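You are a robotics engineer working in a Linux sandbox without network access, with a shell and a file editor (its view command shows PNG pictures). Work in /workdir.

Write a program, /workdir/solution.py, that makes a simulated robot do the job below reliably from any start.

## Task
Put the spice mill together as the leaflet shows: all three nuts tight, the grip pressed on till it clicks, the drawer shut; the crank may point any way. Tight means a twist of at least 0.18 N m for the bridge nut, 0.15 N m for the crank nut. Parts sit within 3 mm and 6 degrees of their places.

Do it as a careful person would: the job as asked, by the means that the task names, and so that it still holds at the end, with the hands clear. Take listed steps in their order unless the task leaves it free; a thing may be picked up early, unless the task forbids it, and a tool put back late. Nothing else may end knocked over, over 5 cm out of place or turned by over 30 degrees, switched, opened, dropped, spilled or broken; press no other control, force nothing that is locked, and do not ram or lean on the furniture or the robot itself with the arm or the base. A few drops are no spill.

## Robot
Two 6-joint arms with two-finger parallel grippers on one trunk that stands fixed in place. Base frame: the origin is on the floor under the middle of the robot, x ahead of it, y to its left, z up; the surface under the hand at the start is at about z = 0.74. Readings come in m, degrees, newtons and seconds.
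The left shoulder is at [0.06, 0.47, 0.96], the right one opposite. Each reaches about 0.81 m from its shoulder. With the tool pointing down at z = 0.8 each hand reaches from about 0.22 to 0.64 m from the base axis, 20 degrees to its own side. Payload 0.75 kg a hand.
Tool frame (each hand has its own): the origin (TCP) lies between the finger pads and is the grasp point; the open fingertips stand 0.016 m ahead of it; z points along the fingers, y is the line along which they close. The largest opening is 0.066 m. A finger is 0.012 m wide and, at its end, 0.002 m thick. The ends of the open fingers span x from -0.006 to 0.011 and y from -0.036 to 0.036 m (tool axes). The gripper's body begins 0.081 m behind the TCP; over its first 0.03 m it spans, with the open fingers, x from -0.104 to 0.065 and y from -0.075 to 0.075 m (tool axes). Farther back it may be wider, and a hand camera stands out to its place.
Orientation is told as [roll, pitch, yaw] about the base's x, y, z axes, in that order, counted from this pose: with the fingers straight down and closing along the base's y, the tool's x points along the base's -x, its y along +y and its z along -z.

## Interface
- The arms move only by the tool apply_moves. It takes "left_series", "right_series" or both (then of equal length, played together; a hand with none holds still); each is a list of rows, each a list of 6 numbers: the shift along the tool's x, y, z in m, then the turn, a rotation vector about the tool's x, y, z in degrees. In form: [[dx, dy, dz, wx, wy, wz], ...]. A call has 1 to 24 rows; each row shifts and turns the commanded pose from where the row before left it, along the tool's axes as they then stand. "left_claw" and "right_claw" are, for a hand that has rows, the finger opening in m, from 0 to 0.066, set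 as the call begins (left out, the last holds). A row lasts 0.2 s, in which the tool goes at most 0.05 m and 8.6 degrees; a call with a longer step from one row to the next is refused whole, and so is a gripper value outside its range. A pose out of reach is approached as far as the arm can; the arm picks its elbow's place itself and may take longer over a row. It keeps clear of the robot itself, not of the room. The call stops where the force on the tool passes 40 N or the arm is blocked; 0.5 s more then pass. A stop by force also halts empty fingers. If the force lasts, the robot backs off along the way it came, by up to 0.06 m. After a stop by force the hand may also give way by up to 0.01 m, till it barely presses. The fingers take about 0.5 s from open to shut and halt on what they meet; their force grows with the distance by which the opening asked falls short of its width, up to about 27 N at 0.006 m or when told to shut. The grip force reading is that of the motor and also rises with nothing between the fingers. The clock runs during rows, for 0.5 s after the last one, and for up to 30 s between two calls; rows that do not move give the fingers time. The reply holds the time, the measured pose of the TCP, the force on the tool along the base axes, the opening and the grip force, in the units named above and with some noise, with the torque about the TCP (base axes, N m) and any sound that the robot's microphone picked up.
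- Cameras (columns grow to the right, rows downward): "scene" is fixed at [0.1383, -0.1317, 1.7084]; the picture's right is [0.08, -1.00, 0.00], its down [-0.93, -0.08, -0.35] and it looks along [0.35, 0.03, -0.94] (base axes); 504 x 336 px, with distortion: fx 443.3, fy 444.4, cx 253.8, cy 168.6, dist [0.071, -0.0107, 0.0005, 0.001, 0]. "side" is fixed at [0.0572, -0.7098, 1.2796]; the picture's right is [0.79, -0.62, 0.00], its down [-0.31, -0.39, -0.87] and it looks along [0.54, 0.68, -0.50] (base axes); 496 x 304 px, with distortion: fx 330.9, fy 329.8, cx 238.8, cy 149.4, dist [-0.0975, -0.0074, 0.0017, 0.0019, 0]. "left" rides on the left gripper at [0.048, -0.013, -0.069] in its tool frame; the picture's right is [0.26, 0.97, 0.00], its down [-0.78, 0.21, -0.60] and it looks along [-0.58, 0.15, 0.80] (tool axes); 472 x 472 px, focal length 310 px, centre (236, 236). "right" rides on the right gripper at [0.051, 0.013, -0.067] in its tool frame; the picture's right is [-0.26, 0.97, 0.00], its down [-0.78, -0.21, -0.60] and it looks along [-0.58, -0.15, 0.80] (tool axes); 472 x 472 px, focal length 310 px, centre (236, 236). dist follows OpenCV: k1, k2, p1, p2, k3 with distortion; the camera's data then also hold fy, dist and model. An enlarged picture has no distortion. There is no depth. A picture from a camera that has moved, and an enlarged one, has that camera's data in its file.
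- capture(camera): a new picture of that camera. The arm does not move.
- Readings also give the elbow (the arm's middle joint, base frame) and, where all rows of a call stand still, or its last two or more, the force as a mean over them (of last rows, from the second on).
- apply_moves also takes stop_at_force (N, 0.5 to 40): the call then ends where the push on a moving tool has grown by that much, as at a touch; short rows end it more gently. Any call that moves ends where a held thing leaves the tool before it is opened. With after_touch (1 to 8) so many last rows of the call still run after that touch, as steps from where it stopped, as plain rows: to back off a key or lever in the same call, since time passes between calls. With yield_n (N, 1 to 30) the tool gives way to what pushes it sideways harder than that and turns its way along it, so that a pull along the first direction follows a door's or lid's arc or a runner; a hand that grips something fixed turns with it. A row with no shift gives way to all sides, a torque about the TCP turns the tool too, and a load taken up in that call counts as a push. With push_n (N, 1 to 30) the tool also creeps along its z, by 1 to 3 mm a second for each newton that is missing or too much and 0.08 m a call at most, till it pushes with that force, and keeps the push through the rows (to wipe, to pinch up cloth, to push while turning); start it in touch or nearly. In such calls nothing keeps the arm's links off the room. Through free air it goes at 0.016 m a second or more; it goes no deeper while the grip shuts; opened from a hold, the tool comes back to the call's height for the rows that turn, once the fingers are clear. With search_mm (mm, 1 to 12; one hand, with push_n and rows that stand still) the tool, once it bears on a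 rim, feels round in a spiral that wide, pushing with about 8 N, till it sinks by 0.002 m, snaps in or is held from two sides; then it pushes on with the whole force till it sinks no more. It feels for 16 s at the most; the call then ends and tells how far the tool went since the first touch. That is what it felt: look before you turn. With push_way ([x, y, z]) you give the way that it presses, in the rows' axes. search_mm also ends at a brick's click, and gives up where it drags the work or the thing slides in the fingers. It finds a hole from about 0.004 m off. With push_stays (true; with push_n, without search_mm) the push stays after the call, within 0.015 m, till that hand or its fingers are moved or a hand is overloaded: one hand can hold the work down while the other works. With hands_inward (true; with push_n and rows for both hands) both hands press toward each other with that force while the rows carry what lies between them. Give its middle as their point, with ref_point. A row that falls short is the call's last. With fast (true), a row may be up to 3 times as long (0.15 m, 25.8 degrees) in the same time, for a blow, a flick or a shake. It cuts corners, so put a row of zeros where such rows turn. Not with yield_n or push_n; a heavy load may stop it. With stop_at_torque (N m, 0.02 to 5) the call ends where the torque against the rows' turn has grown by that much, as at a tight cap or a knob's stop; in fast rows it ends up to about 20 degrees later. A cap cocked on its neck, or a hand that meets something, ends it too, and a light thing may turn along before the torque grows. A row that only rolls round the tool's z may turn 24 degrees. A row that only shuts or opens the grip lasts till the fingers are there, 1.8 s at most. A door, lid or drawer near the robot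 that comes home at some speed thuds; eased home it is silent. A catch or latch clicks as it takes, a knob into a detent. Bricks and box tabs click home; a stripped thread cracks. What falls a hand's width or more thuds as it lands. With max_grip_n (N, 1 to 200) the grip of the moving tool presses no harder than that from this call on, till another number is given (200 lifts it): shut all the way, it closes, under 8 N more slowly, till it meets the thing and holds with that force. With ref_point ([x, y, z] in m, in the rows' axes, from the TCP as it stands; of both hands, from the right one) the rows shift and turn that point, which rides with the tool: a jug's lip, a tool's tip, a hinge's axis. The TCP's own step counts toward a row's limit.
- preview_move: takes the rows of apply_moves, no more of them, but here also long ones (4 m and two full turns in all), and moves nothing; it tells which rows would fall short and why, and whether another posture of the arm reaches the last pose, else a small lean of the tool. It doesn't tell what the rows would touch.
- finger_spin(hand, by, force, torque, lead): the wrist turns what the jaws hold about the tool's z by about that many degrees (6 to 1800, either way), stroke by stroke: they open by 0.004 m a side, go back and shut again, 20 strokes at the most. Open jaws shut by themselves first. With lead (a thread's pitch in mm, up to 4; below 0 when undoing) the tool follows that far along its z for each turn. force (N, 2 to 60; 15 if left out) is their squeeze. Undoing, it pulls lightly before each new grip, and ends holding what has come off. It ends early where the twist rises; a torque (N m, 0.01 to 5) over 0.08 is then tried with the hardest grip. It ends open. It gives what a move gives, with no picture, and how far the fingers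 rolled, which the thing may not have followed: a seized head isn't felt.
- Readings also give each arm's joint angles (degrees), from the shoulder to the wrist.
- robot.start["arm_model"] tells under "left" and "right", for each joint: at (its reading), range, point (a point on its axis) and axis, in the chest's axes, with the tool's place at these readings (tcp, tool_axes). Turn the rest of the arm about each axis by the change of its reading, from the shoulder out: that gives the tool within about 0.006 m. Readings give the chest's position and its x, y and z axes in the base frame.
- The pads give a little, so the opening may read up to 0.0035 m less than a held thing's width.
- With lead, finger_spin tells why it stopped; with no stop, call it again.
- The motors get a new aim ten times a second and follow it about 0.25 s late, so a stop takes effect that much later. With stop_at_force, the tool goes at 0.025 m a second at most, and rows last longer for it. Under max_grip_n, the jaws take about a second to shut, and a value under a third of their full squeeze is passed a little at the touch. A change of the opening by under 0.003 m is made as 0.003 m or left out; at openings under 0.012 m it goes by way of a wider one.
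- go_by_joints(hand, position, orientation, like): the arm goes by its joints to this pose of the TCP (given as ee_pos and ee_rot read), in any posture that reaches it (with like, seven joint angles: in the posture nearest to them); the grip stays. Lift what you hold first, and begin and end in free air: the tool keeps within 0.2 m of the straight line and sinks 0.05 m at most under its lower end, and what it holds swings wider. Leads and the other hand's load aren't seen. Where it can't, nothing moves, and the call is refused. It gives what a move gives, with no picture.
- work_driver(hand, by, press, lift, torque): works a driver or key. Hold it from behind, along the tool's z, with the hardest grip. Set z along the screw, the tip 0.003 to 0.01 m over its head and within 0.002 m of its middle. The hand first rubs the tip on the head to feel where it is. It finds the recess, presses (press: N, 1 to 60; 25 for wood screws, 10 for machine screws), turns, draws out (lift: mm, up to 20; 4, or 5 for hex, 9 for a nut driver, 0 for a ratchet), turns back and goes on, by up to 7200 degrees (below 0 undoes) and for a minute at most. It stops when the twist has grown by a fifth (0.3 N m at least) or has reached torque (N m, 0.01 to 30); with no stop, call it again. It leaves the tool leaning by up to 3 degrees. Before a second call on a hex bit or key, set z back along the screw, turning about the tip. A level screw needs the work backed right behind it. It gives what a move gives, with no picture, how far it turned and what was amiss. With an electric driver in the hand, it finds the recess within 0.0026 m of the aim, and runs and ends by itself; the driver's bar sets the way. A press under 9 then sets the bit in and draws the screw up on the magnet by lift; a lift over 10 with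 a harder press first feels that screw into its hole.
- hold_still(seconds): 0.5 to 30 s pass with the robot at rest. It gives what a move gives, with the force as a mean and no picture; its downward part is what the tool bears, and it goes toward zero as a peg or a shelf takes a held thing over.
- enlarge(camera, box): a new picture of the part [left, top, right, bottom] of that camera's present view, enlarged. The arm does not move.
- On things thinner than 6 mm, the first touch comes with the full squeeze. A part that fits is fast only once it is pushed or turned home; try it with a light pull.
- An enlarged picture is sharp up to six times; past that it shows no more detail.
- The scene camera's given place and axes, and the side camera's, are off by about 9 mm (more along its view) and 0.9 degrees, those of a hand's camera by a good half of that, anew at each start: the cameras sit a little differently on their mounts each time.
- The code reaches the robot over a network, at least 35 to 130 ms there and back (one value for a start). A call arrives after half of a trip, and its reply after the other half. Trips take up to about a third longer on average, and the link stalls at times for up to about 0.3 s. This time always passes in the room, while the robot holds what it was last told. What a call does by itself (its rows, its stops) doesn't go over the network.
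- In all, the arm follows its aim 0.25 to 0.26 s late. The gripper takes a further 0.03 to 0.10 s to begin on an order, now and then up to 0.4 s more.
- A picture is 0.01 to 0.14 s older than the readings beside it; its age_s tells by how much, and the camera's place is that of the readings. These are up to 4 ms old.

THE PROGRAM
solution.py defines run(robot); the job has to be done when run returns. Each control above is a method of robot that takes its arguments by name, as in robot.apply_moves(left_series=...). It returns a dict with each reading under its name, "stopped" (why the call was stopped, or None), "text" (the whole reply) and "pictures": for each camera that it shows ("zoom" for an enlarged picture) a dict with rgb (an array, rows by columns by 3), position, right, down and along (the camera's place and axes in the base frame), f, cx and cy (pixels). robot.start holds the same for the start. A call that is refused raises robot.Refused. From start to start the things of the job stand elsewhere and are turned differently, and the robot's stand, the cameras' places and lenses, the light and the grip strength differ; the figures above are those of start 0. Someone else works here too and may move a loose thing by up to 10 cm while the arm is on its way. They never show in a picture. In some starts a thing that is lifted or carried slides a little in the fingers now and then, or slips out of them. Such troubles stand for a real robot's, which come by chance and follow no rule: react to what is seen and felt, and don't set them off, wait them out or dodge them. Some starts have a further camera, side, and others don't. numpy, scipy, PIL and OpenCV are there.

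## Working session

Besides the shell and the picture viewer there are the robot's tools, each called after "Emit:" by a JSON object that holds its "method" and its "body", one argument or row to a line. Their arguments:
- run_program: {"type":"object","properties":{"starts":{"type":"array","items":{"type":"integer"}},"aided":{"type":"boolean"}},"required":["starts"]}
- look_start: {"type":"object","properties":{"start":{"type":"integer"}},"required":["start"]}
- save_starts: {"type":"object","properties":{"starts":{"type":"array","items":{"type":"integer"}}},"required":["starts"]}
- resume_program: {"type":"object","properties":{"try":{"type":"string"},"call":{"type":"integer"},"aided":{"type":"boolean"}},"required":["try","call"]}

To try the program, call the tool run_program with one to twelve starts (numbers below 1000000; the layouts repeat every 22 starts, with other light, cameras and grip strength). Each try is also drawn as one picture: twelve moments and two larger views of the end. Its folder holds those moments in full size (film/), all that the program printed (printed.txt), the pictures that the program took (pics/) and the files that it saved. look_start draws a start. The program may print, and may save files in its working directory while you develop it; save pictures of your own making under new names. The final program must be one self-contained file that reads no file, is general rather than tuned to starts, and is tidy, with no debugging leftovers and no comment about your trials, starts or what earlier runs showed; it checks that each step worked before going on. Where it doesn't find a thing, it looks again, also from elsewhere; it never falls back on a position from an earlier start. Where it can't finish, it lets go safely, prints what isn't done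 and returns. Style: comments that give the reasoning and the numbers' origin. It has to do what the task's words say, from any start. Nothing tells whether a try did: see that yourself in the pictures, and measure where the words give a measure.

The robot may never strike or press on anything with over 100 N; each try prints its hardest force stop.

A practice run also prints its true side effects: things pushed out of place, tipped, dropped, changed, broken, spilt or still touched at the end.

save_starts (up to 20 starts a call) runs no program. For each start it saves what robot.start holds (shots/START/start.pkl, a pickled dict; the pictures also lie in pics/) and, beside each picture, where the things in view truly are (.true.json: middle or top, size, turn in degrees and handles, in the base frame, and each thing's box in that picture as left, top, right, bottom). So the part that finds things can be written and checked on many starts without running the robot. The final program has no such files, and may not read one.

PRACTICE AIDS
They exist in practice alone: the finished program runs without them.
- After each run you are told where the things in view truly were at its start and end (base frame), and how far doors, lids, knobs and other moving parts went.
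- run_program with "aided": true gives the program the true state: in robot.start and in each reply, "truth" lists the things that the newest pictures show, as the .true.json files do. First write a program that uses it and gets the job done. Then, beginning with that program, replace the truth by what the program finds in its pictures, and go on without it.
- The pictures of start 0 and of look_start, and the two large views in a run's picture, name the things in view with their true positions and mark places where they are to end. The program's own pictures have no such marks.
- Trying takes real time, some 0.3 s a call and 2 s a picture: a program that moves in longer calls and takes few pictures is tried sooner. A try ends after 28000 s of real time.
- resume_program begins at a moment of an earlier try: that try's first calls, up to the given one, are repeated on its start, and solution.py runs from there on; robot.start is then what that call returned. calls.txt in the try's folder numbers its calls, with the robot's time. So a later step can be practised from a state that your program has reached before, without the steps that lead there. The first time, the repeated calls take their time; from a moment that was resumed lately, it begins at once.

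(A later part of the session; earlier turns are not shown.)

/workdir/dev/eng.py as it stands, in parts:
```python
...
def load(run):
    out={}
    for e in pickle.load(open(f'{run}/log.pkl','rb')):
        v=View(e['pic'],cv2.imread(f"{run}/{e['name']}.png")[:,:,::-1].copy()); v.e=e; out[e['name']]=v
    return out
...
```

```bash
cd /workdir; cat src/80_steps.py src/90_job.py
```

```text
# ---------------------------------------------------------------------------------------------------------------
# Work at the mill: fitting a part into its place and turning nuts
# ---------------------------------------------------------------------------------------------------------------

class Way:
    """How a part goes down onto its seat, by its heights above that.

    It comes in at rise, can catch at the entries, and is lowered to depth; it may stay slack higher than that.
    Where it catches, it is moved about by up to feel.
    """

    def __init__(self, rise, entries, depth, slack=3.0, feel=4.0):
        self.rise, self.entries, self.depth, self.slack, self.feel = rise, entries, depth, slack, feel


WAYS = {
    'spindle': Way(33, (11,), 1.5),             # its pivot meets the floor of the recess
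    'ring': Way(112, (16,), 9),                 # the fingertips near the top plate; it slides down the rest
    'hopper': Way(96, (10,), 1.5),              # it goes over the ring
    'bridge': Way(61, (55.5, 36, 22), 1.5),     # the spindle's tip, its shoulder, the studs
    'nut': Way(16, (8,), 2, 8, 2.5),            # a nut comes to rest on its thread, just under the entry
    'crank': Way(27, (19.5,), 1.5),
    'cap': Way(16, (7.5,), 1.5, 8, 2.5),
    'grip': Way(24, (15.5,), 0, 5, 0),          # feeling about would only drag the crank along
}
PITCH, THREAD = 1.0, 6.3        # of all three nuts, and how far they go from taking the thread to their seats


class Fitter(Handler):
    def see_against_mill(self, arm, thing, sigma, **options):
        """Where the mill is by this arm's reckoning here and now, and a fit of a part on it in the same picture."""
        view = arm.look()
        mill = self.see_mill(arm, view=view)
        mill = np.eye(4) if mill is None else mill
        if thing is self.mill:
            return mill, None
        others = [(t.shape, t.pose if arm.held and t is arm.held[0] else mill @ t.pose)
                  for t in self.things if t.shape and t is not thing]
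        guesses = [mill @ thing.pose @ turn(2, a) for a in ((-20, 0, 20) if thing.kind == 'cap' else (0,))]
        return mill, locate(view, thing.shape, mill @ thing.pose, sigma, others=others, guesses=guesses, **options)

    def see_fitted(self, arm, thing, sigma):
        """A fit of a part on the mill, free of the arm's errors."""
        mill, found = self.see_against_mill(arm, thing, sigma)
        found.pose = inv(mill) @ found.pose
        return found

    def align(self, arm, support):
        """Notes how far the mill, or a part on it, is seen off its place by this arm's reckoning here and now."""
        sigma = (0.4, 0.4, 0.4, 0.6, 0.6, 0.1) if support.kind == 'spindle' else (1.5, 1.5, 0.7, 0.3, 0.3, 2.5)
        self.seen, found = self.see_against_mill(arm, support, sigma, reach=4 if support.kind == 'spindle' else 10)
        if found and found.score > 0.3:
            self.seen = found.pose @ inv(support.pose)

    def insert(self, hold, support):
        """Lowers the held part onto its seat.  Where it is held up, it is lifted and aimed anew."""
        arm, kind = hold.arm, hold.arm.held[0].kind
        way, self.seen = WAYS[kind], np.eye(4)

        def tool(height):
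            return self.seen @ shift(z=height) @ hold.pose @ inv(arm.held[1])

        self.travel(arm, self.raised(arm, tool(way.rise), 22))
        arm.line(tool(way.rise + 10), 6)
        for entry in way.entries:
            goal = way.depth if entry == way.entries[-1] else entry - 5
            self.lower(arm, tool(entry + 9), step=10)
            for _ in range(4 if way.feel else 9):
                self.align(arm, support)
                self.see_held(arm)
                self.lower(arm, tool(entry + 4), step=3)
                arm.settle(tool(entry + 2.5), 0.5, 3, 2, 6)
                left = self.lower(arm, tool(goal), entry - goal - 2, 3, way.feel, self.seen if kind == 'bridge' else None)
                print('  LEFT', kind, entry, round(left, 1), gap(tool(goal), arm.pose))
                if left < way.slack and (kind != 'nut' or self.caught(arm)):
                    break
                self.lift(arm, (tool(entry + 10) - arm.pose)[2, 3])
            else:
                raise Trouble(f'the {kind} did not go into its place')

    def caught(self, arm):
        """Whether the held nut has taken its thread, so that a light pull doesn't lift it."""
        start, pulled = arm.pose, 0
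        while arm.force[2] > -6 and pulled < 60:
            arm.line(shift(z=10) @ arm.pose, 5)
            pulled += 10
            print('    pull', gap(start, arm.pose), arm.force)
            if (arm.pose - start)[2, 3] > 4.5:
                return False
        arm.line(shift(z=-pulled) @ arm.pose, 8)
        return True

    def release(self, hold, seat):
        """Lets go of a part on the mill, and checks that it sits within 3 mm and 6 degrees of its seat."""
        arm, thing = hold.arm, hold.arm.held[0]
        self.let_go(arm, min(hold.grasp.opening, hold.grasp.width + 10))
        thing.pose = seat
        found = self.see_fitted(arm, thing, (1, 1, 3, 2, 2, 3 if TURNS[thing.kind][0] > 60 else 0.1))
        off = gap(seat, found.pose)
        print('  SEATED', thing.kind, round(found.score, 2), found.count, off)
        thing.loose = False

    def stroke(self, hold, torque, fast, press):
        """Shuts the fingers on a nut and turns it down.  Gives the angle, and whether the twist rose to torque."""
        arm, axis = hold.arm, self.seen @ hold.pose
        start = arm.pose
        angles = np.linspace(0, hold.stroke, int(hold.stroke / (15 if fast else 7.5)) + 2)[1:]
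        # Three rows stand still while the fingers shut.
        arm.follow([start] * 3 + [axis @ turn(2, -a) @ shift(z=-press) @ inv(axis) @ start for a in angles], 0,
                   fast=fast, stop_at_torque=torque)
        print('    stroke', gap(start, arm.pose)[5].round(), arm.force, arm.torque, round(arm.width, 1))
        if arm.width < hold.grasp.width - 8:
            return 0.0, False
        return -gap(start, arm.pose)[5], 'torque' in (arm.reply['stopped'] or '')

    def swing_back(self, hold, height):
        """Opens the fingers and takes them back to where a stroke begins, on a nut at a height above its seat."""
        arm, axis = hold.arm, self.seen @ hold.pose
        arm.ease()

        def tool(angle, lift):
            return axis @ turn(2, angle) @ shift(z=height + lift) @ hold.grasp.pose @ SHALLOW

        angle = wrap(heading((inv(axis) @ arm.pose)[:2, 1])) - 90
        # The shoulder's friction can let the hand sag by 15 mm on the way, so it goes back that much higher.
        path = [tool(a, 14) for a in np.linspace(angle, 0, int(-angle / 15) + 2)]
        arm.follow([arm.pose] * 3 + path + [tool(0, lift) for lift in (8, 3, 0)], hold.grasp.opening, fast=True)
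        arm.settle(tool(0, 0), 2.5, 3, 3)

    def screw(self, hold, nut, torque=None, press=0):
        """Turns a nut down stroke by stroke, till the twist reaches torque; without one, to just above its seat."""
        arm, seat = hold.arm, pose(None, hold.pose[:3, 3])
        height, stops, low = (nut.pose - seat)[2, 3], 0, 0
        for count in range(int(2.5 * THREAD / PITCH * 360 / hold.stroke) + 10):
            # Weak fingers slip before the twist is reached; then it comes down, but not under the task's figure.
            asked = max((torque or 0) - max(low - 1200, 0) / 4000, 0.16)
            angle, stopped = self.stroke(hold, asked, low == 0, press)
            height -= PITCH * angle / 360
            self.swing_back(hold, max(height, 0))
            nut.pose = shift(z=max(height, 0)) @ seat
            if count % 4 == 0 or stopped or angle == 0:
                found = self.see_fitted(arm, nut, (0.7, 0.7, 2, 0.5, 0.5, 20 if nut.kind == 'cap' else 0.1))
                print('  HEIGHT', nut.kind, count, round(height, 2), round(found.score, 2), gap(seat, found.pose)[:3], stopped, round(angle), low)
                if found.score > 0.5:
                    height = (found.pose - seat)[2, 3]
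                elif angle == 0:
                    self.forget(nut)
                    raise Trouble(f'the {nut.kind} fell off its thread')
            low += angle * (height < 1)
            stops = (stops + 1) * stopped
            if height < 2 and (stops >= 2 if torque else stopped or height < 0.7):
                nut.pose = seat
                return self.withdraw(arm)
            if stops > 3:
                break
        raise Trouble(f'the {nut.kind} did not go down')

    def start_nut(self, hold, support):
        """Sets the held nut on its thread, where it stays from then on."""
        nut = hold.arm.held[0]
        self.insert(hold, support)
        nut.pose, nut.loose, hold.arm.held = shift(z=THREAD) @ hold.pose, False, None
        return nut

    def reach_nut(self, nut, seat, arms):
        """Brings open fingers to a nut that is on its thread; gives the hold for turning it."""
        room = self.room(nut)
        hold = min((hold_for_turning(seat, arm, grasp, room) for arm in arms for grasp in grasps_for(nut.kind)),
                   key=lambda h: h.cost + h.grasp.cost)
        if hold.cost == np.inf:
            raise Trouble(f'no hand can turn the {nut.kind}')
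        if len(arms) > 1:
            self.park(self.other(hold.arm))
        P = shift(z=(nut.pose - seat)[2, 3]) @ hold.pose @ hold.grasp.pose @ SHALLOW
        self.travel(hold.arm, shift(z=24) @ P, hold.grasp.opening)
        self.align(hold.arm, self.mill)
        self.lower(hold.arm, self.seen @ P, step=6)
        hold.arm.settle(self.seen @ P, 2, 2, 2)
        return hold

    def teamwork(self, M):
        """With the crank at a pose: a hold that steadies it and leaves the other hand most room to turn the cap.

        The open fingers stand astride the crank's end, which keeps it from turning but leaves it free to rise.
        """
        fixed = [t for t in self.things if t.kind not in ('crank', 'cap')]
        best = Hold(np.inf, None, None, M)
        for holder in self.arms:
            for tilt in (76, 68, 60, 52, 45):
                grasp = pinch((62, 0, 3), 180, tilt, 14, spare=12)
                P = M @ grasp.pose
                hold = easiest(holder, grasp, Room(fixed), grasp.opening, [(M, [P, shift(z=35) @ P])])
                if hold.cost + 0.4 < best.cost:
                    room = Room([*fixed, Thing('crank', M), Thing('hand', P)])
                    hold.cost += min(hold_for_turning(CAP_SEAT, self.other(holder), g, room).cost + g.cost
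                                     for g in grasps_for('cap'))
                    best = min(best, hold, key=lambda h: h.cost)
        return best

    def see_crank(self, arm, crank):
        """Finds which way the crank points."""
        found = self.see_fitted(arm, crank, (2, 2, 2, 1, 3, 5))
        print('  CRANK', round(found.score, 2), to_vector(found.pose))
        crank.pose = CRANK_SEAT @ turn(2, heading(found.pose[:2, 0]))

    def steady(self, crank, hold):
        """Puts a hand astride the crank and brings it to the hold's heading.  The hand stays, in the other's way."""
        arm = hold.arm
        self.park(self.other(arm))
        self.travel(arm, shift(z=45) @ crank.pose @ hold.grasp.pose, 40)
        arm.line(shift(z=32) @ crank.pose @ hold.grasp.pose, 6)
        crank.pose = crank.pose @ SAGGING
        self.see_crank(arm, crank)
        self.lower(arm, crank.pose @ hold.grasp.pose, step=8)
        arm.jaws(hold.grasp.opening)
        arm.settle(hold.pose @ hold.grasp.pose, 2, 3, 3)
        crank.pose = hold.pose
        self.things.append(Thing('hand', arm.pose))

    def push(self, arm, P, step=5.0):
        """Moves the hand toward the mill's back, to a pose or till something holds it.  Gives the way left."""
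        lag = 0.0
        while True:
            start = arm.pose
            way = gap(start, P)
            left = way[0]
            print('    push', gap(P, arm.pose), round(lag, 1), arm.force)
            if left < 1 or lag > 14:
                arm.line(shift(-lag) @ start, 6)
                return left
            way *= 1 if lag < 7 else 0
            way[0] = min(step, left + 0.5)
            # Raising the hand would first wind up the shoulder's friction, and then lift it too far.
            way[2] = 0 if arm.bearing else min(way[2], 0)
            arm.line(moved(start, way), step / 2.5)
            lag = max(lag + way[0] - (arm.pose - start)[0, 3], 0)
# ---------------------------------------------------------------------------------------------------------------
# The leaflet's steps.  Each can be begun again after a mishap.
# ---------------------------------------------------------------------------------------------------------------

DRAWER_SEAT, BRIDGE_SEAT = shift(-6, 0, PORCH), shift(z=108) @ turn(2, 90)
NUT_SEATS = shift(0, STUD_Y, 122), shift(0, -STUD_Y, 122)
CRANK_SEAT, CAP_SEAT = shift(z=144), shift(z=156)
SAGGING = shift(z=0.4) @ turn(1, 5.5)       # the crank, till the cap clamps it
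# The twists to stop at, well over the task's 0.18 and 0.15 N m; the fingers slip at about 0.35.
NUT_TWIST, CAP_TWIST = 0.26, 0.22


class Job(Fitter):
    def fitted(self, kind, seat=None):
        """The part of a kind that is on the mill, or on the thread over a seat; None if there is none."""
        for thing in self.things:
            if thing.kind == kind and not thing.loose and (seat is None or norm((thing.pose - seat)[:2, 3]) < 5):
                return thing

    def find_bearings(self):
        for arm in self.arms:
            arm.swing(PARKED[arm.side], OPEN)
        self.find_mill()
        self.survey(by_hand=False)
        for arm in self.arms:
            self.calibrate(arm)
            self.park(arm)
        if self.missing():
            self.survey()

    def start_drawer(self):
        """Slides the drawer a third of the way in, as far as the fingers on its sides allow."""
        # Its back dips a little, so that it feels the porch and stays well under the lintel.
        begun = shift(-52, 0, PORCH + 1.5) @ turn(1, 3)
        hold = self.fetch('drawer', partial(hold_on_mill, [begun], (-42, 0, 0)))
        arm, self.seen = hold.arm, np.eye(4)

        def tool(x, z=0):
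            return self.seen @ shift(x, 0, z) @ begun @ inv(arm.held[1])

        self.travel(arm, tool(-52, 40))
        self.lower(arm, tool(-46, 12), step=10)
        for _ in range(3):
            self.align(arm, self.mill)
            self.see_held(arm)
            arm.settle(tool(-42, 6), 1, 3, 3)
            self.lower(arm, tool(-38, -0.5), step=3, feel=0)
            if self.push(arm, tool(0), 4) < 8:
                self.lower(arm, tool(0, -2), step=2, feel=0)
                return self.release(hold, shift(-52, 0, PORCH))
            arm.line(tool(-46, 3), 5)
            self.lift(arm, 9)
        raise Trouble('the drawer did not go into its opening')

    def shut_drawer(self):
        """Pushes on its front with the fingers astride the knob."""
        drawer = self.fitted('drawer')
        room = self.room(drawer)
        grasps = [Grasp(lean((-36, 0, 12), 0, tilt) @ shift(z=-16), 17, 26, abs(tilt - 52) / 30) for tilt in (45, 52, 60)]
        hold = min((hold_on_mill([DRAWER_SEAT], (-60, 0, 0), arm, grasp, room) for arm in self.arms for grasp in grasps),
                   key=lambda h: h.cost + h.grasp.cost)
        if hold.cost == np.inf:
            raise Trouble('no hand can push the drawer')
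        arm = hold.arm
        self.park(self.other(arm))
        self.travel(arm, shift(-14, 0, 35) @ drawer.pose @ hold.grasp.pose, hold.grasp.opening)
        self.align(arm, self.mill)
        self.lower(arm, self.seen @ shift(-12) @ drawer.pose @ hold.grasp.pose, step=8)
        left = self.push(arm, self.seen @ shift(8) @ DRAWER_SEAT @ hold.grasp.pose, 6)
        arm.line(shift(-40, 0, 30) @ arm.pose, 8)
        drawer.pose = DRAWER_SEAT
        found = self.see_fitted(arm, drawer, (3, 1, 0.5, 0.5, 0.5, 1))
        print('  SHUT', left, round(found.score, 2), gap(DRAWER_SEAT, found.pose))

    def place(self, kind, seat, support=None):
        goals = [shift(z=WAYS[kind].depth) @ seat @ turn(2, a) for a in spins(kind)]
        hold = self.fetch(kind, partial(hold_on_mill, goals, (0, 0, WAYS[kind].rise - WAYS[kind].depth)))
        hold.pose = shift(z=-WAYS[kind].depth) @ hold.pose
        self.insert(hold, support or self.mill)
        self.release(hold, hold.pose)

    def fit_nut(self, seat, torque):
        nut = self.fitted('nut', seat)
        if nut:
            hold = self.reach_nut(nut, seat, self.arms)
        else:
            hold = self.fetch('nut', partial(hold_for_turning, seat))
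            nut = self.start_nut(hold, self.mill)
        self.screw(hold, nut, torque)

    def fit_crank(self):
        """The crank is laid so that it points where a hand can steady it."""
        teams = [self.teamwork(CRANK_SEAT @ turn(2, a)) for a in range(105, 256, 15)]
        print('  TEAMS', [(round(heading(t.pose[:2, 0])), round(t.cost, 1)) for t in teams])
        least = min(team.cost for team in teams)

        def leave(arm, grasp, room):
            holds = [hold_on_mill([team.pose], (0, 0, WAYS['crank'].rise), arm, grasp, room) for team in teams]
            for hold, team in zip(holds, teams):
                hold.cost, hold.team = hold.cost + team.cost - least, team
            return min(holds, key=lambda h: h.cost)

        if least == np.inf:
            raise Trouble('no hand can steady the crank')
        hold = self.fetch('crank', leave)
        crank, self.team = hold.arm.held[0], hold.team
        self.insert(hold, self.fitted('spindle'))
        self.release(hold, hold.pose @ SAGGING)
        crank.pose = hold.pose

    def fit_cap(self):
        """The spindle would turn along with the cap, so the other hand steadies the crank meanwhile."""
        crank, cap, holder = self.fitted('crank'), self.fitted('cap'), self.team.arm
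        turner = self.other(holder)

        def leave(arm, grasp, room):
            if arm is holder:
                return Hold(np.inf, arm, grasp, None)
            return hold_for_turning(CAP_SEAT, arm, grasp, room + Room([Thing('hand', self.team.pose @ self.team.grasp.pose)]))

        hold = None if cap else self.fetch('cap', leave)
        try:
            self.steady(crank, self.team)
            if cap:
                hold = self.reach_nut(cap, CAP_SEAT, [turner])
            else:
                cap = self.start_nut(hold, self.fitted('spindle'))
            # Till the crank is clamped, only the spindle's friction holds it; a push of 8 mm, some 6 N, is enough.
            self.screw(hold, cap, CAP_TWIST, press=8)
        finally:
            self.clear(turner)
            self.things = [t for t in self.things if t.kind != 'hand']
            holder.jaws(40)
            self.lift(holder, 32)
        self.see_crank(holder, crank)

    def fit_grip(self):
        crank = self.fitted('crank')
        seat = crank.pose @ shift(PIN, 0, 9.7)
        goals = [seat @ turn(2, a) for a in spins('grip')]
        hold = self.fetch('grip', partial(hold_on_mill, goals, (0, 0, WAYS['grip'].rise)))
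        arm = hold.arm
        self.insert(hold, crank)
        # It clicks at about 16 N; the arm gives some 2 mm for each newton.
        arm.heard = ''
        for _ in range(14):
            way = gap(arm.pose, self.seen @ hold.pose @ inv(arm.held[1])) / 2
            way[2] = -6
            arm.line(moved(arm.pose, way), 2)
            print('    press', way, arm.force, arm.heard)
            if 'snap' in arm.heard or 'click' in arm.heard or arm.force[2] > 32:
                break
        clicked = 'snap' in arm.heard or 'click' in arm.heard
        self.release(hold, hold.pose)
        if not clicked:
            raise Trouble('the grip did not click')

    def steps(self):
        return [
            ('find the mill and its parts', self.find_bearings),
            ('put the drawer in', self.start_drawer),
            ('shut the drawer', self.shut_drawer),
            ('stand the spindle in the body', partial(self.place, 'spindle', shift(z=RECESS))),
            ('put the ring burr on', partial(self.place, 'ring', shift(z=RECESS))),
            ('put the hopper on', partial(self.place, 'hopper', shift(z=TOP))),
            ('put the bridge on', partial(self.place, 'bridge', BRIDGE_SEAT)),
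            # One nut tightened alone would tip the bridge over the hopper's rim.
            ('run the first bridge nut down', partial(self.fit_nut, NUT_SEATS[0], None)),
            ('tighten the second bridge nut', partial(self.fit_nut, NUT_SEATS[1], NUT_TWIST)),
            ('tighten the first bridge nut', partial(self.fit_nut, NUT_SEATS[0], NUT_TWIST)),
            ('put the crank on', self.fit_crank),
            ('tighten the crank nut', self.fit_cap),
            ('press the grip on', self.fit_grip),
        ]

    def clear(self, arm):
        """Takes a hand away from wherever it is, with what it holds, and parks it."""
        if abs(arm.joints - PARKED[arm.side]).max() > 6:
            if arm.held:
                self.lift(arm, 30)
            elif self.room().clearance(arm.pose, arm.width) < 15:
                self.withdraw(arm)
            self.park(arm)

    def recover(self):
        """Empties and parks both hands."""
        for arm in self.arms:
            try:
                if arm.held:
                    self.lift(arm, 30)
                    self.set_down(arm.taken)
            except Trouble as trouble:
                print(f'While putting a part back, {trouble}.')
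            if arm.held is None and arm.width < 55:
                arm.jaws(arm.width + 10)
        for arm in self.arms:
            self.clear(arm)

    def work(self, steps):
        """Does the steps in order, each with up to five attempts.  Gives those that are left."""
        for i, (name, step) in enumerate(steps):
            for _ in range(5):
                try:
                    step()
                    break
                except (Trouble, self.robot.Refused) as trouble:
                    print(f'Trying to {name}: {trouble}.')
                    self.recover()
            else:
                return steps[i:]
        return []


def run(robot):
    job = Job(robot)
    left = job.work(job.steps())
    job.recover()
    print('Not done: ' + '; '.join(name for name, _ in left) + '.' if left else 'The mill is put together.')
```

```bash
cd /workdir; cat build.py show.sh; cat dev/hooks.py dev/off.py dev/pl0.py dev/pl2.py dev/x1.py; ls dev
```

```text
#!/usr/bin/env python
import sys,glob
src='\n\n'.join(open(f).read() for f in sorted(glob.glob('/workdir/src/*.py')))
open('/workdir/dev/sol.py','w').write(src)
if len(sys.argv)>1:
    src+='\n\n'+open('/workdir/dev/hooks.py').read()
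    if sys.argv[1]!='dev': src+='\n\n'+open(sys.argv[1]).read()
open('/workdir/solution.py','w').write(src)
#!/bin/bash
d=$(ls -d runs/*|tail -1); [ -n "$1" ] && d=$(ls -d runs/$1*|tail -1); echo $d; cut -c1-230 $d/printed.txt; date
# ======== dev hooks ========
import pickle, os, sys, json
np.set_printoptions(precision=2,suppress=True,linewidth=200)
NAMES={'spice drawer':'drawer','burr spindle':'spindle','ring burr':'ring','copper hopper':'hopper','mill bridge':'bridge','mill crank':'crank','bridge nut':'nut','crank nut':'cap','crank grip':'grip','spindle block':'block'}
class Rec:
    """counts calls, keeps a log of the moves"""
    def __init__(s,robot,n=0): s.r=robot; s.start=robot.start; s.Refused=robot.Refused; s.n=n; s.t=0; s.log=open('moves.txt','w')
    def __getattr__(s,name):
        f=getattr(s.r,name)
        def g(**k):
            r=f(**k); s.n+=1; s.t=r.get('t',s.t); s.text=r.get('text','')
            if name not in('capture','enlarge'):
                for side in ('left','right'):
                    if side+'_series' in k or k.get('hand')==side or name=='hold_still':
                        rows=np.array(k.get(side+'_series',[[0]*6])); 
                        print(s.n,r['t'],name[:5],side[0],len(rows),(rows.sum(0)*[1e3,1e3,1e3,1,1,1]).round(1),{a:b for a,b in k.items() if 'series' not in a},'->',r[side+'_ee_pos'],r[side+'_ee_rot'],'F',r[side+'_ft_force'],'T',r[side+'_wrist_torque'],'w',r[side+'_gripper_width'],r[side+'_grasp_force'],extra(r),file=s.log,flush=True)
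                if extra(r): print('   !',s.n,str(extra(r))[:150])
            return r
        return g
def extra(r): return {k:v for k,v in r.items() if not k.startswith(('left_','right_','chest')) and k not in('t','text','pictures','truth') and v and 'allow' not in k and 'so far' not in k} or ''
ROBOT=[None]; NPIC=[0]
def dbg(view,items,tag):
    sc=2 if view.size.max()<600 else 1
    im=cv2.resize(view.rgb[:,:,::-1],None,fx=sc,fy=sc,interpolation=cv2.INTER_CUBIC)
    for shape,M,oth in items:
        P,n=view.outline(shape,M,oth,4)
        if len(P)==0: continue
        u=view.pixels(P); off,w=view.nearest_edges(u,n,2)
        for p,o,k in zip(u,off,w): cv2.circle(im,tuple(np.int32(((p+0.5)*sc-0.5)*8)),7,(0,255,0) if abs(o)<1 and k>0.3 else (255,0,255),-1,cv2.LINE_AA,3)
    cv2.imwrite(f'd{ROBOT[0].n:04d}_{tag}.jpg',im)
KIND={id(s):k for k,s in SHAPES.items()}
_locate=locate
def locate(view,shape,expected,sigma,frame=None,others=(),*a,**k):
    f=_locate(view,shape,expected,sigma,frame,others,*a,**k); tag=KIND.get(id(shape),'x')
    dbg(view,[(shape,f.pose,others)],tag)
    c=shift(*shape.middle) if tag=='mill' else np.eye(4)
    print(f'   see {ROBOT[0].n} {tag} {f.score:.2f} n{f.count} d',gap(expected@c,f.pose@c))
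    pickle.dump(dict(rgb=view.rgb,f=view.f,centre=view.centre,camera=view.camera,blockers=[(KIND.get(id(s),'finger%d'%(s is FINGER_MASKS[1])),M) for s,M in view.blockers],expected=expected,found=f.pose,sigma=sigma,frame=frame,others=[(KIND.get(id(s)),M) for s,M in others]),open(f'v{ROBOT[0].n:04d}_{tag}.pkl','wb'))
    return f
def snap(arm,tag,at=None,size=None):
    v=arm.look(at,size); cv2.imwrite(f's{ROBOT[0].n:04d}_{tag}.jpg',v.rgb[:,:,::-1]); return v
def scene_snap(cell,tag,at=(0,0,100),half=130,cam='scene'):
    lens=cell.robot.start['pictures'][cam] if cam in cell.robot.start['pictures'] else cell.lenses[cam]
    v=View(lens,cell.arms[0].base@camera_pose(lens)); u=v.pixels(np.array(at,float)); h=half*v.f/norm(v.camera[:3,3]-at)
    r=cell.robot.enlarge(camera=cam,box=[int(x) for x in (u[0]-h*1.3,u[1]-h,u[0]+h*1.3,u[1]+h)])
    cv2.imwrite(f's{ROBOT[0].n:04d}_{tag}.jpg',r['pictures']['zoom']['rgb'][:,:,::-1]); return r
def truth(cell,*kinds,near=1e9):
    r=cell.robot.capture(camera='scene'); t=r.get('truth') or []; t=t['things'] if isinstance(t,dict) else t
    for x in t:
        p=apply(cell.truebase,np.array(x['centre'])*1e3)
        if NAMES.get(x['name']) in kinds and norm(p[:2])<near: print('   TRUTH',x['name'],p,'yaw',x['yaw'],{k:v for k,v in x.items() if k not in('name','centre','size','yaw','box','foot_top_z') and v})
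class Pk(pickle.Pickler):
    def persistent_id(s,o):
        if isinstance(o,Rec): return 'robot'
        if isinstance(o,Shape): return KIND.get(id(o))
    def reducer_override(s,o):
        if isinstance(o,type) and globals().get(o.__name__) is o: return (str,('CLS:'+o.__name__,))
        return NotImplemented
def state(o,memo):
    if isinstance(o,Rec): return ('@robot',)
    if isinstance(o,Shape): return ('@shape',KIND.get(id(o)))
    if type(o).__name__ in globals() and hasattr(o,'__dict__'):
        if id(o) not in memo: memo[id(o)]=d={'@cls':type(o).__name__}; d.update({k:state(v,memo) for k,v in o.__dict__.items()})
        return memo[id(o)]
    if type(o) in(list,tuple): return type(o)(state(v,memo) for v in o)
    if type(o) is dict: return {k:state(v,memo) for k,v in o.items()}
    return o
def unstate(o,robot,memo):
    if type(o) is tuple and o and isinstance(o[0],str) and o[0]=='@robot': return robot
    if type(o) is tuple and o and isinstance(o[0],str) and o[0]=='@shape': return SHAPES.get(o[1])
    if type(o) is dict and '@cls' in o:
        if id(o) not in memo:
            c=globals()['Job' if o['@cls']=='Cell' and 'Job' in globals() else o['@cls']]; memo[id(o)]=x=c.__new__(c); x.__dict__.update({k:unstate(v,robot,memo) for k,v in o.items() if k!='@cls'})
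        return memo[id(o)]
    if type(o) in(list,tuple): return type(o)(unstate(v,robot,memo) for v in o)
    if type(o) is dict: return {k:unstate(v,robot,memo) for k,v in o.items()}
    return o
def save(cell,tag):
    cell.arms[0].take(cell.robot.hold_still(seconds=0.5))
    pickle.dump((cell.robot.n,state(cell,{}),cell.robot.start),open(f'ck_{tag}.pkl','wb')); print(f'CHECKPOINT {tag} call {cell.robot.n} t {cell.robot.t} wall {time.time()-T0:.0f}')
def restore(robot,path):
    n,st,start=pickle.load(open(path,'rb')); r=Rec(robot,n); ROBOT[0]=r; cell=unstate(st,r,{})
    for a in cell.arms: a.take(robot.start)
    r.start=start
    if not hasattr(cell,'stand'): cell.stand=Thing('stand',cell.arms[0].base); cell.things.append(cell.stand)
    return cell
T0=time.time()
def again(f,*a):
    try: return f(*a)
    except Trouble as e: print('TROUBLE',e); return f(*a)
from od import *
class Fake:
    def __init__(s,i): s.start=pickle.load(open(f'/workdir/shots/{i}/start.pkl','rb'))
def cell_for(i,cls=None):
    c=(cls or globals().get('Job',Handler))(Fake(i)); p,th=over(i); W=inv(th[0][1])
    if not any(k=='block' for k,M in th): th+=[('block',M@shift(z=-18)) for k,M in th if k=='spindle']
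    for a in c.arms: a.base=W
    c.base=c.stand.pose=W
    for k,M in th[1:]: c.things.append(Thing(k,W@M))
    M=pickle.load(open('/workdir/dev/leaf.pkl','rb'))[i]; c.things.append(Thing('leaflet',shift(-3,0,-4.3)@M))
    return c
SEAT={'drawer':shift(-6,0,7.5),'spindle':shift(z=58),'ring':shift(z=58),'hopper':shift(z=74),'bridge':shift(z=108)@turn(2,90)}
def upto(c,kind):
    nuts=[shift(0,48,122),shift(0,-48,122)]
    for k in ['drawer','spindle','ring','hopper','bridge','nut','crank']:
        if k==kind: break
        for t in c.things:
            if t.kind==k: t.pose=SEAT[k] if k!='nut' else nuts.pop(); t.loose=False
    return c
from off import *
import io,contextlib
class Stop(Exception): pass
class Dry(Job):
    def fetch(s,kind,leave):
        plans=[(*s.plan(t,leave),t) for t in s.things if t.kind==kind and t.loose]; cost,legs,t=min(plans,key=lambda p:p[0])
        s.line+=f'|{kind[:3]} '
        if cost==np.inf:
            room=s.room(t); tk=min(hold_on_table(a,g,kind,t.pose,room).cost for a in s.arms for g in grasps_for(kind)); lv=min(leave(a,g,room).cost for a in s.arms for g in grasps_for(kind))
            s.line+=f'XX{tk:.0f},{lv:.0f}'; raise Stop(t,None)
        for a,b in legs: s.line+=f'{a.arm.side[0].upper()}{180-slant(a.grasp.pose):.0f}:{a.cost:.1f},{b.cost:.1f}'
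        if legs[-1][1].stroke: s.line+=f'/{legs[-1][1].stroke}'
        raise Stop(t,legs[-1][1])
    def park(s,arm): raise Stop(None,None)
def dry(i):
    c=cell_for(i,Dry); c.line=f'{i:2d} '; t0=time.time(); nuts=list(NUT_SEATS)
    for name,step in c.steps()[1:]:
        try:
            with contextlib.redirect_stdout(io.StringIO()): step()
        except Trouble as e: c.line+='|XX '+str(e)
        except Stop as e:
            t,h=e.args
            if t:
                t.loose=False; t.pose=nuts.pop(0) if t.kind=='nut' else CAP_SEAT if t.kind=='cap' else SEAT.get(t.kind) if t.kind in SEAT else h.pose if h else CRANK_SEAT@turn(2,165)
                if t.kind=='crank': c.team=h.team if h else c.teamwork(t.pose); c.line+=f'@{heading(t.pose[:2,0]):.0f}'
        except AttributeError as e: c.line+='|--'
    print(c.line,f'{time.time()-t0:.0f}s',flush=True)
if __name__=='__main__':
    from multiprocessing import Pool
    Pool(2).map(dry,list(map(int,sys.argv[1:])) or range(20),1)
from off import *
np.set_printoptions(precision=0)
for a in sys.argv[1:]:
    i,k=a.split(':'); c=cell_for(int(i)); order=['drawer','spindle','ring','hopper','bridge','nut','crank','cap','grip']
    c.things=[t for t in c.things if t.kind not in order[:order.index(k)]]
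    t=[t for t in c.things if t.kind==k][0]; room=c.room(t); print(a,t.pose[:3,3],'head',round(heading(t.pose[:2,2 if k=='grip' else 0])),[(round(norm((t.pose[:3,3]-arm.shoulder)[:2])),round(heading(t.pose[:3,3]-arm.shoulder))) for arm in c.arms])
    rows=[]
    for arm in c.arms:
        for g in grasps_for(k):
            for s in spins(k):
                P=t.pose@turn(2,s)@g.pose
                if abs(P[2,1])<.3 and P[2,2]<-.3:
                    path=[P,P@shift(z=-18),P@shift(z=-55),shift(z=25)@P]; m=min(arm.margin(x) for x in path)
                    if m>-15: cl=[room.clearance(x,g.opening) for x in path]; rows.append((min(m,min(cl)-2.5),arm.side,round(180-slant(P)),round(heading(P[:2,2])),g.pose[:3,3],arm.joints_for(P),round(m),np.array(cl)))
    for r in sorted(rows,key=lambda r:-r[0])[:3]: print('   ',*r[1:])
def run(robot):
    robot=ROBOT[0]=Rec(robot); cell=Cell(robot)
    for a in cell.arms: a.swing(PARKED[a.side])
    cell.find_mill()
    LAY=pickle.load(open('/workdir/dev/layouts.pkl','rb'))
    m=min((l['mill'] for l in LAY.values()),key=lambda m:norm(np.array(m[:2])+cell.base[:2,3])); cell.truebase=shift(-m[0],-m[1],-740)
    picture=overview(robot,apply(inv(cell.base),level(oblong(*WORK_AREA),0))); T=Tints(View(picture,cell.scene))
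    t=robot.capture(camera='scene')['truth']; t=t['things'] if isinstance(t,dict) else t
    for k in LOOSE:
        b,f=T.search(k,cell.scenery(),(4,4,2,.5,.5,8)); M=f.pose
        if k=='ring': M=shift(*apply(cell.truebase,[np.array(x['centre'])*1e3 for x in t if x['name']=='ring burr'][0])[:2])
        cell.things.append(Thing(k,M)); print(k,round(b,2),to_vector(M))
        if k=='block': cell.things.append(Thing('spindle',M@shift(z=18)))
    for a in cell.arms:
        cell.travel(a,lean((-150,100 if a.side=='left' else -100,300),heading(-a.shoulder),0))
        print('eye',a.find_eye(),a.eye[:3,3]); cell.calibrate(a); cell.park(a)
    print(cell.unknowns,to_vector(cell.arms[0].base),to_vector(cell.truebase))
    for arm,q,mill,root in cell.sightings: print(arm.side,q,to_vector(shift(z=-TOP)@arm.pose_at(q)@mill@shift(z=TOP)))
    save(cell,'cal')
__pycache__
ba0.py
ba1.py
ba2.py
cache0.py
cams.pkl
col0.py
col1.py
cu0.py
det0.py
eng.py
fing0.py
fing1.py
hooks.py
hy0.py
hy1.py
kdata.pkl
kfit0.py
kfit1.py
kin.py
layouts.pkl
leaf.pkl
lf0.py
lf1.py
lf2.py
lf3.py
lib0.py
millpos.py
od.py
off.py
parts0.py
pl0.py
pl1.py
pl2.py
pl3.py
plate.py
plotlay.py
refit.py
rel.py
rf_cap.py
rf_crank.py
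rf_grip.py
rf_nut.py
sol.py
x1.py
x10.py
x11.py
x2.py
x3.py
x4.py
x5.py
x6.py
x7.py
x8.py
x9.py
```

```bash
cd /workdir; ls runs | tail -8; ls runs/035*/ | head -30; ls runs/011_start0; cat dev/od.py; cat dev/refit.py dev/rf_crank.py; python -c "
import json;print(json.dumps(json.load(open('shots/9/pics/000_scene.true.json')))[:3000])"
```

```text
028_start9
029_start9
030_start9
031_start9
032_start9
033_start9
034_start9
035_start9
calls.txt
ck_grip_on.pkl
ck_pressed.pkl
d1203_crank.jpg
d1203_mill.jpg
d1204_grip.jpg
d1220_grip.jpg
film
film.png
moves.txt
pics
printed.txt
solution.py
v1203_crank.pkl
v1203_mill.pkl
v1204_grip.pkl
v1220_grip.pkl
import sys,glob,pickle; sys.path.insert(0,'/workdir/dev')
from sol import *
np.set_printoptions(precision=2,suppress=True,linewidth=200)
LAY=pickle.load(open('/workdir/dev/layouts.pkl','rb'))
NAMES={'spice drawer':'drawer','burr spindle':'spindle','ring burr':'ring','copper hopper':'hopper','mill bridge':'bridge','mill crank':'crank','bridge nut':'nut','crank nut':'cap','crank grip':'grip','spindle block':'block'}
def truth_pose(t):
    k=NAMES[t['name']]; c=np.array(t['centre'])*1e3; M=shift(c[0],c[1],740)@turn(2,t['yaw'])
    if k=='drawer': M=M@turn(2,90)@shift(9)
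    if k=='crank': M=M@shift(-34)
    if k=='spindle': M=M@shift(z=18)
    if k=='grip': M=M@shift(z=12)@turn(1,75)@shift(z=-16.5)
    return k,M
def over(i):
    p,t,raw=pickle.load(open(glob.glob(f'/workdir/runs/01[123]_start{i}/over.pkl')[0],'rb'))
    t=t['things'] if isinstance(t,dict) else t
    m=LAY[i]['mill']
    return p,[('mill',shift(m[0],m[1],740))]+[truth_pose(x) for x in t if x['name'] in NAMES]
def draw(view,items,im=None,sc=1):
    im=cv2.resize(view.rgb[:,:,::-1],None,fx=sc,fy=sc,interpolation=cv2.INTER_CUBIC) if im is None else im
    for shape,M,*oth in items:
        P,n=view.outline(shape,M,oth[0] if oth else (),4)
        if len(P)==0: continue
        u=view.pixels(P); off,w=view.nearest_edges(u,n,2)
        for p,o,k in zip(u,off,w): cv2.circle(im,tuple(np.int32(((p+0.5)*sc-0.5)*8)),6,(0,255,0) if abs(o)<1 and k>0.3 else (255,0,255),-1,cv2.LINE_AA,3)
    return im
def sheet(ims,cols,out,sc=1):
    ims=[cv2.resize(i,None,fx=sc,fy=sc,interpolation=cv2.INTER_AREA) for i in ims]
    h=max(i.shape[0] for i in ims); w=max(i.shape[1] for i in ims); M=np.zeros(((len(ims)+cols-1)//cols*h,cols*w,3),np.uint8)
    for k,i in enumerate(ims): r,c=divmod(k,cols); M[r*h:r*h+i.shape[0],c*w:c*w+i.shape[1]]=i
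    cv2.imwrite(out,M)
"""joint fit of shape parameters and poses to saved views (v*.pkl)"""
import sys,pickle; sys.path.insert(0,'/workdir/dev')
from sol import *
np.set_printoptions(precision=2,suppress=True,linewidth=200)
def shp(k): return FINGER_MASKS[int(k[-1])] if k.startswith('finger') else SHAPES.get(k)
def loadv(path):
    d=pickle.load(open(path,'rb'))
    v=View(dict(rgb=d['rgb'],f=d['f'],cx=d['centre'][0]+.5,cy=d['centre'][1]+.5),d['camera'],[(shp(k),M) for k,M in d['blockers']])
    d['others']=[(shp(k),M) for k,M in d['others'] if k]; d['view']=v; return d
def outline_idx(view,shape,M,others,spacing=5):
    P,n=view.outline(shape,M,others,spacing)
    L=apply(inv(M),P); a,b=shape.points[shape.edges[:,0]],shape.points[shape.edges[:,1]]; ab=b-a
    t=np.clip(((L[:,None]-a)*ab).sum(2)/((ab**2).sum(1)+1e-9),0,1); d=norm(L[:,None]-a-t[...,None]*ab,axis=2); e=d.argmin(1)
    return P,n,e,t[np.arange(len(e)),e]
def dots(view,shape,M,oth):
    im=view.rgb[:,:,::-1].copy(); P,n=view.outline(shape,M,oth,4); u=view.pixels(P); off,w=view.nearest_edges(u,n,2)
    for p,o,k in zip(u,off,w): cv2.circle(im,tuple(np.int32(p*8)),9,(0,255,0) if abs(o)<1 and k>0.3 else (255,0,255),-1,cv2.LINE_AA,3)
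    return im,float((w*(abs(off)<1)).mean())
def sheet(ims,cols,out,size=520):
    ims=[cv2.resize(i,(size,size*i.shape[0]//i.shape[1]),interpolation=cv2.INTER_AREA) for i in ims]; h=max(i.shape[0] for i in ims)
    ims=[np.pad(i,((0,h-i.shape[0]),(0,0),(0,0))) for i in ims]+[np.zeros((h,size,3),np.uint8)]*(-len(ims)%cols)
    cv2.imwrite(out,np.vstack([np.hstack(ims[i:i+cols]) for i in range(0,len(ims),cols)]))
def refit(D,build,items,fixed=(),reaches=(30,24,16,12,8,6,4,3,3,2,2),spread=1.5,out='/tmp/m.png',cols=3,size=520):
    """items: dicts with view, others, start, expected, sigma, frame"""
    K=list(D); x0=np.array([D[k] for k in K],float); x=x0.copy(); nd=len(K)
    mk=lambda x:build(type('d',(),dict(zip(K,x))))
    Ms=[it['start'] for it in items]
    for reach in reaches:
        s=mk(x); ds=[(mk(x+0.01*np.eye(nd)[k]).points-s.points)/0.01 for k in range(nd)]
        Js,F,C=[],[],[]
        for i,it in enumerate(items):
            v,M,fr=it['view'],Ms[i],it['frame']; P,n,e,t=outline_idx(v,s,M,it['others'])
            found,clear=v.nearest_edges(v.pixels(P),n,reach); p=apply(inv(v.camera),P)
            sl=(np.c_[n,-(n*p[:,:2]).sum(1)/p[:,2]]*v.f/p[:,2:])@v.camera[:3,:3].T
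            J=np.zeros((len(P),nd+6*len(items)))
            for k in range(nd): J[:,k]=(((ds[k][s.edges[e,0]]*(1-t[:,None])+ds[k][s.edges[e,1]]*t[:,None])@M[:3,:3].T)*sl).sum(1)
            sl=sl@fr[:3,:3]; J[:,nd+6*i:nd+6*i+6]=np.c_[sl,np.radians(np.cross(apply(inv(fr),P),sl))]
            Js.append(J);F.append(found);C.append(clear*0.1)
        J,F,C=np.vstack(Js),np.concatenate(F),np.concatenate(C)
        sig=np.concatenate([[0.003 if k in fixed else spread for k in K]]+[it['sigma'] for it in items])
        st=np.concatenate([x-x0]+[to_vector(inv(it['frame'])@M@inv(it['expected'])@it['frame']) for it,M in zip(items,Ms)])
        w=C*min(1,(3/reach)**2); w0=w
        for _ in range(8):
            step=np.linalg.solve(J.T@(J*w[:,None])+np.diag(sig**-2.),J.T@(w*F)-st/sig**2); r=F-J@step; w=w0/(1+(r/(0.25*reach))**2)**2
        x=x+step[:nd]; Ms=[it['frame']@from_vector(step[nd+6*i:nd+6*i+6])@inv(it['frame'])@M for i,(it,M) in enumerate(zip(items,Ms))]
    print({k:float(round(v,2)) for k,v in zip(K,x)}); s=mk(x); ims=[]
    for it,M in zip(items,Ms):
        im,sc=dots(it['view'],s,M,it['others']); ims.append(im); print(round(sc,2),to_vector(inv(it['frame'])@M@inv(it['expected'])@it['frame']),to_vector(M))
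    sheet(ims,cols,out,size); return x,Ms
def item(path,sigma=None,start='found',expected='expected'):
    d=loadv(path); d['start']=d[start]; d['expected']=d[expected]
    if d['frame'] is None: d['frame']=pose(None,d['expected'][:3,3])
    if sigma is not None: d['sigma']=sigma
    return d
from refit import *
R='/workdir/runs/027_start9/v%04d_crank.pkl'
its=[item(R%n,(3,3,1,.5,.5,2)) for n in (858,860)]+[item(R%877,(2,0.7,2,2,5,2))]
D=dict(R=11,H=11.5,w=7,h=9.5,end=78,px=70,pr=3.1,pt=25.5,ch=0.8,hole=3.4,e=0.5)
def b(d):
    o=lambda k:oblong(8,d.end-k,-d.w+k,d.w-k,d.w-k-0.01,6)
    arm=np.array([level(o(0)*0+(40,0),0),level(o(0),0),level(o(0),d.h-d.e),level(o(d.e),d.h),level(o(0)*0+(40,0),d.h)])
    return Shape([prism(circle(d.R),0,d.H),arm,lathe([(d.pr,d.h),(d.pr,d.pt-d.ch),(d.pr-d.ch,d.pt),(0,d.pt)],24,(d.px,0))],[level(circle(d.hole,24),d.H)])
refit(D,b,its,('px','e'),cols=3,size=600)
{"time_s": 0.0, "things": [{"name": "spice drawer", "centre": [0.352, 0.106, 0.756], "size": [0.058, 0.089, 0.032], "yaw": 100.0, "tilt": 0, "foot_top_z": [0.74, 0.772], "box": [227, 171, 249, 200]}, {"name": "burr spindle", "centre": [0.499, 0.277, 0.805], "size": [0.026, 0.026, 0.117], "yaw": -103.0, "tilt": 0, "foot_top_z": [0.747, 0.864], "box": [169, 140, 182, 154]}, {"name": "ring burr", "centre": [0.298, 0.246, 0.753], "size": [0.042, 0.042, 0.026], "yaw": -163.0, "tilt": 0, "foot_top_z": [0.74, 0.766], "box": [189, 202, 203, 215]}, {"name": "copper hopper", "centre": [0.479, 0.4, 0.757], "size": [0.068, 0.068, 0.034], "yaw": -138.0, "tilt": 0, "foot_top_z": [0.74, 0.774], "box": [130, 152, 152, 173]}, {"name": "mill bridge", "centre": [0.352, -0.193, 0.747], "size": [0.12, 0.024, 0.014], "yaw": 40.0, "tilt": 0, "foot_top_z": [0.74, 0.754]}, {"name": "mill crank", "centre": [0.503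, -0.181, 0.752], "size": [0.09, 0.022, 0.025], "yaw": 138.0, "tilt": 0, "foot_top_z": [0.74, 0.765], "box": [303, 124, 311, 138]}, {"name": "bridge nut", "centre": [0.427, -0.095, 0.748], "size": [0.026, 0.026, 0.016], "yaw": -69.0, "tilt": 0, "foot_top_z": [0.74, 0.756], "box": [287, 148, 295, 156]}, {"name": "bridge nut", "centre": [0.268, -0.071, 0.748], "size": [0.026, 0.026, 0.016], "yaw": 22.0, "tilt": 0, "foot_top_z": [0.74, 0.756], "box": [289, 195, 297, 203]}, {"name": "crank nut", "centre": [0.507, -0.082, 0.749], "size": [0.025, 0.025, 0.018], "yaw": -9.0, "tilt": 0, "foot_top_z": [0.74, 0.758], "box": [278, 126, 285, 134]}, {"name": "crank grip", "centre": [0.291, 0.023, 0.752], "size": [0.027, 0.027, 0.033], "yaw": -125.0, "tilt": 75, "foot_top_z": [0.729, 0.774], "box": [260, 192, 268, 203]}, {"name": "spindle block", "centre": [0.499, 0.277, 0.749], "size": [0.07, 0.07, 0.018], "yaw": -103.0, "tilt": 0, "foot_top_z": [0.74, 0.758], "box": [166, 140, 190, 162]}]}ls: cannot access 'runs/011_start0': No such file or directory
```

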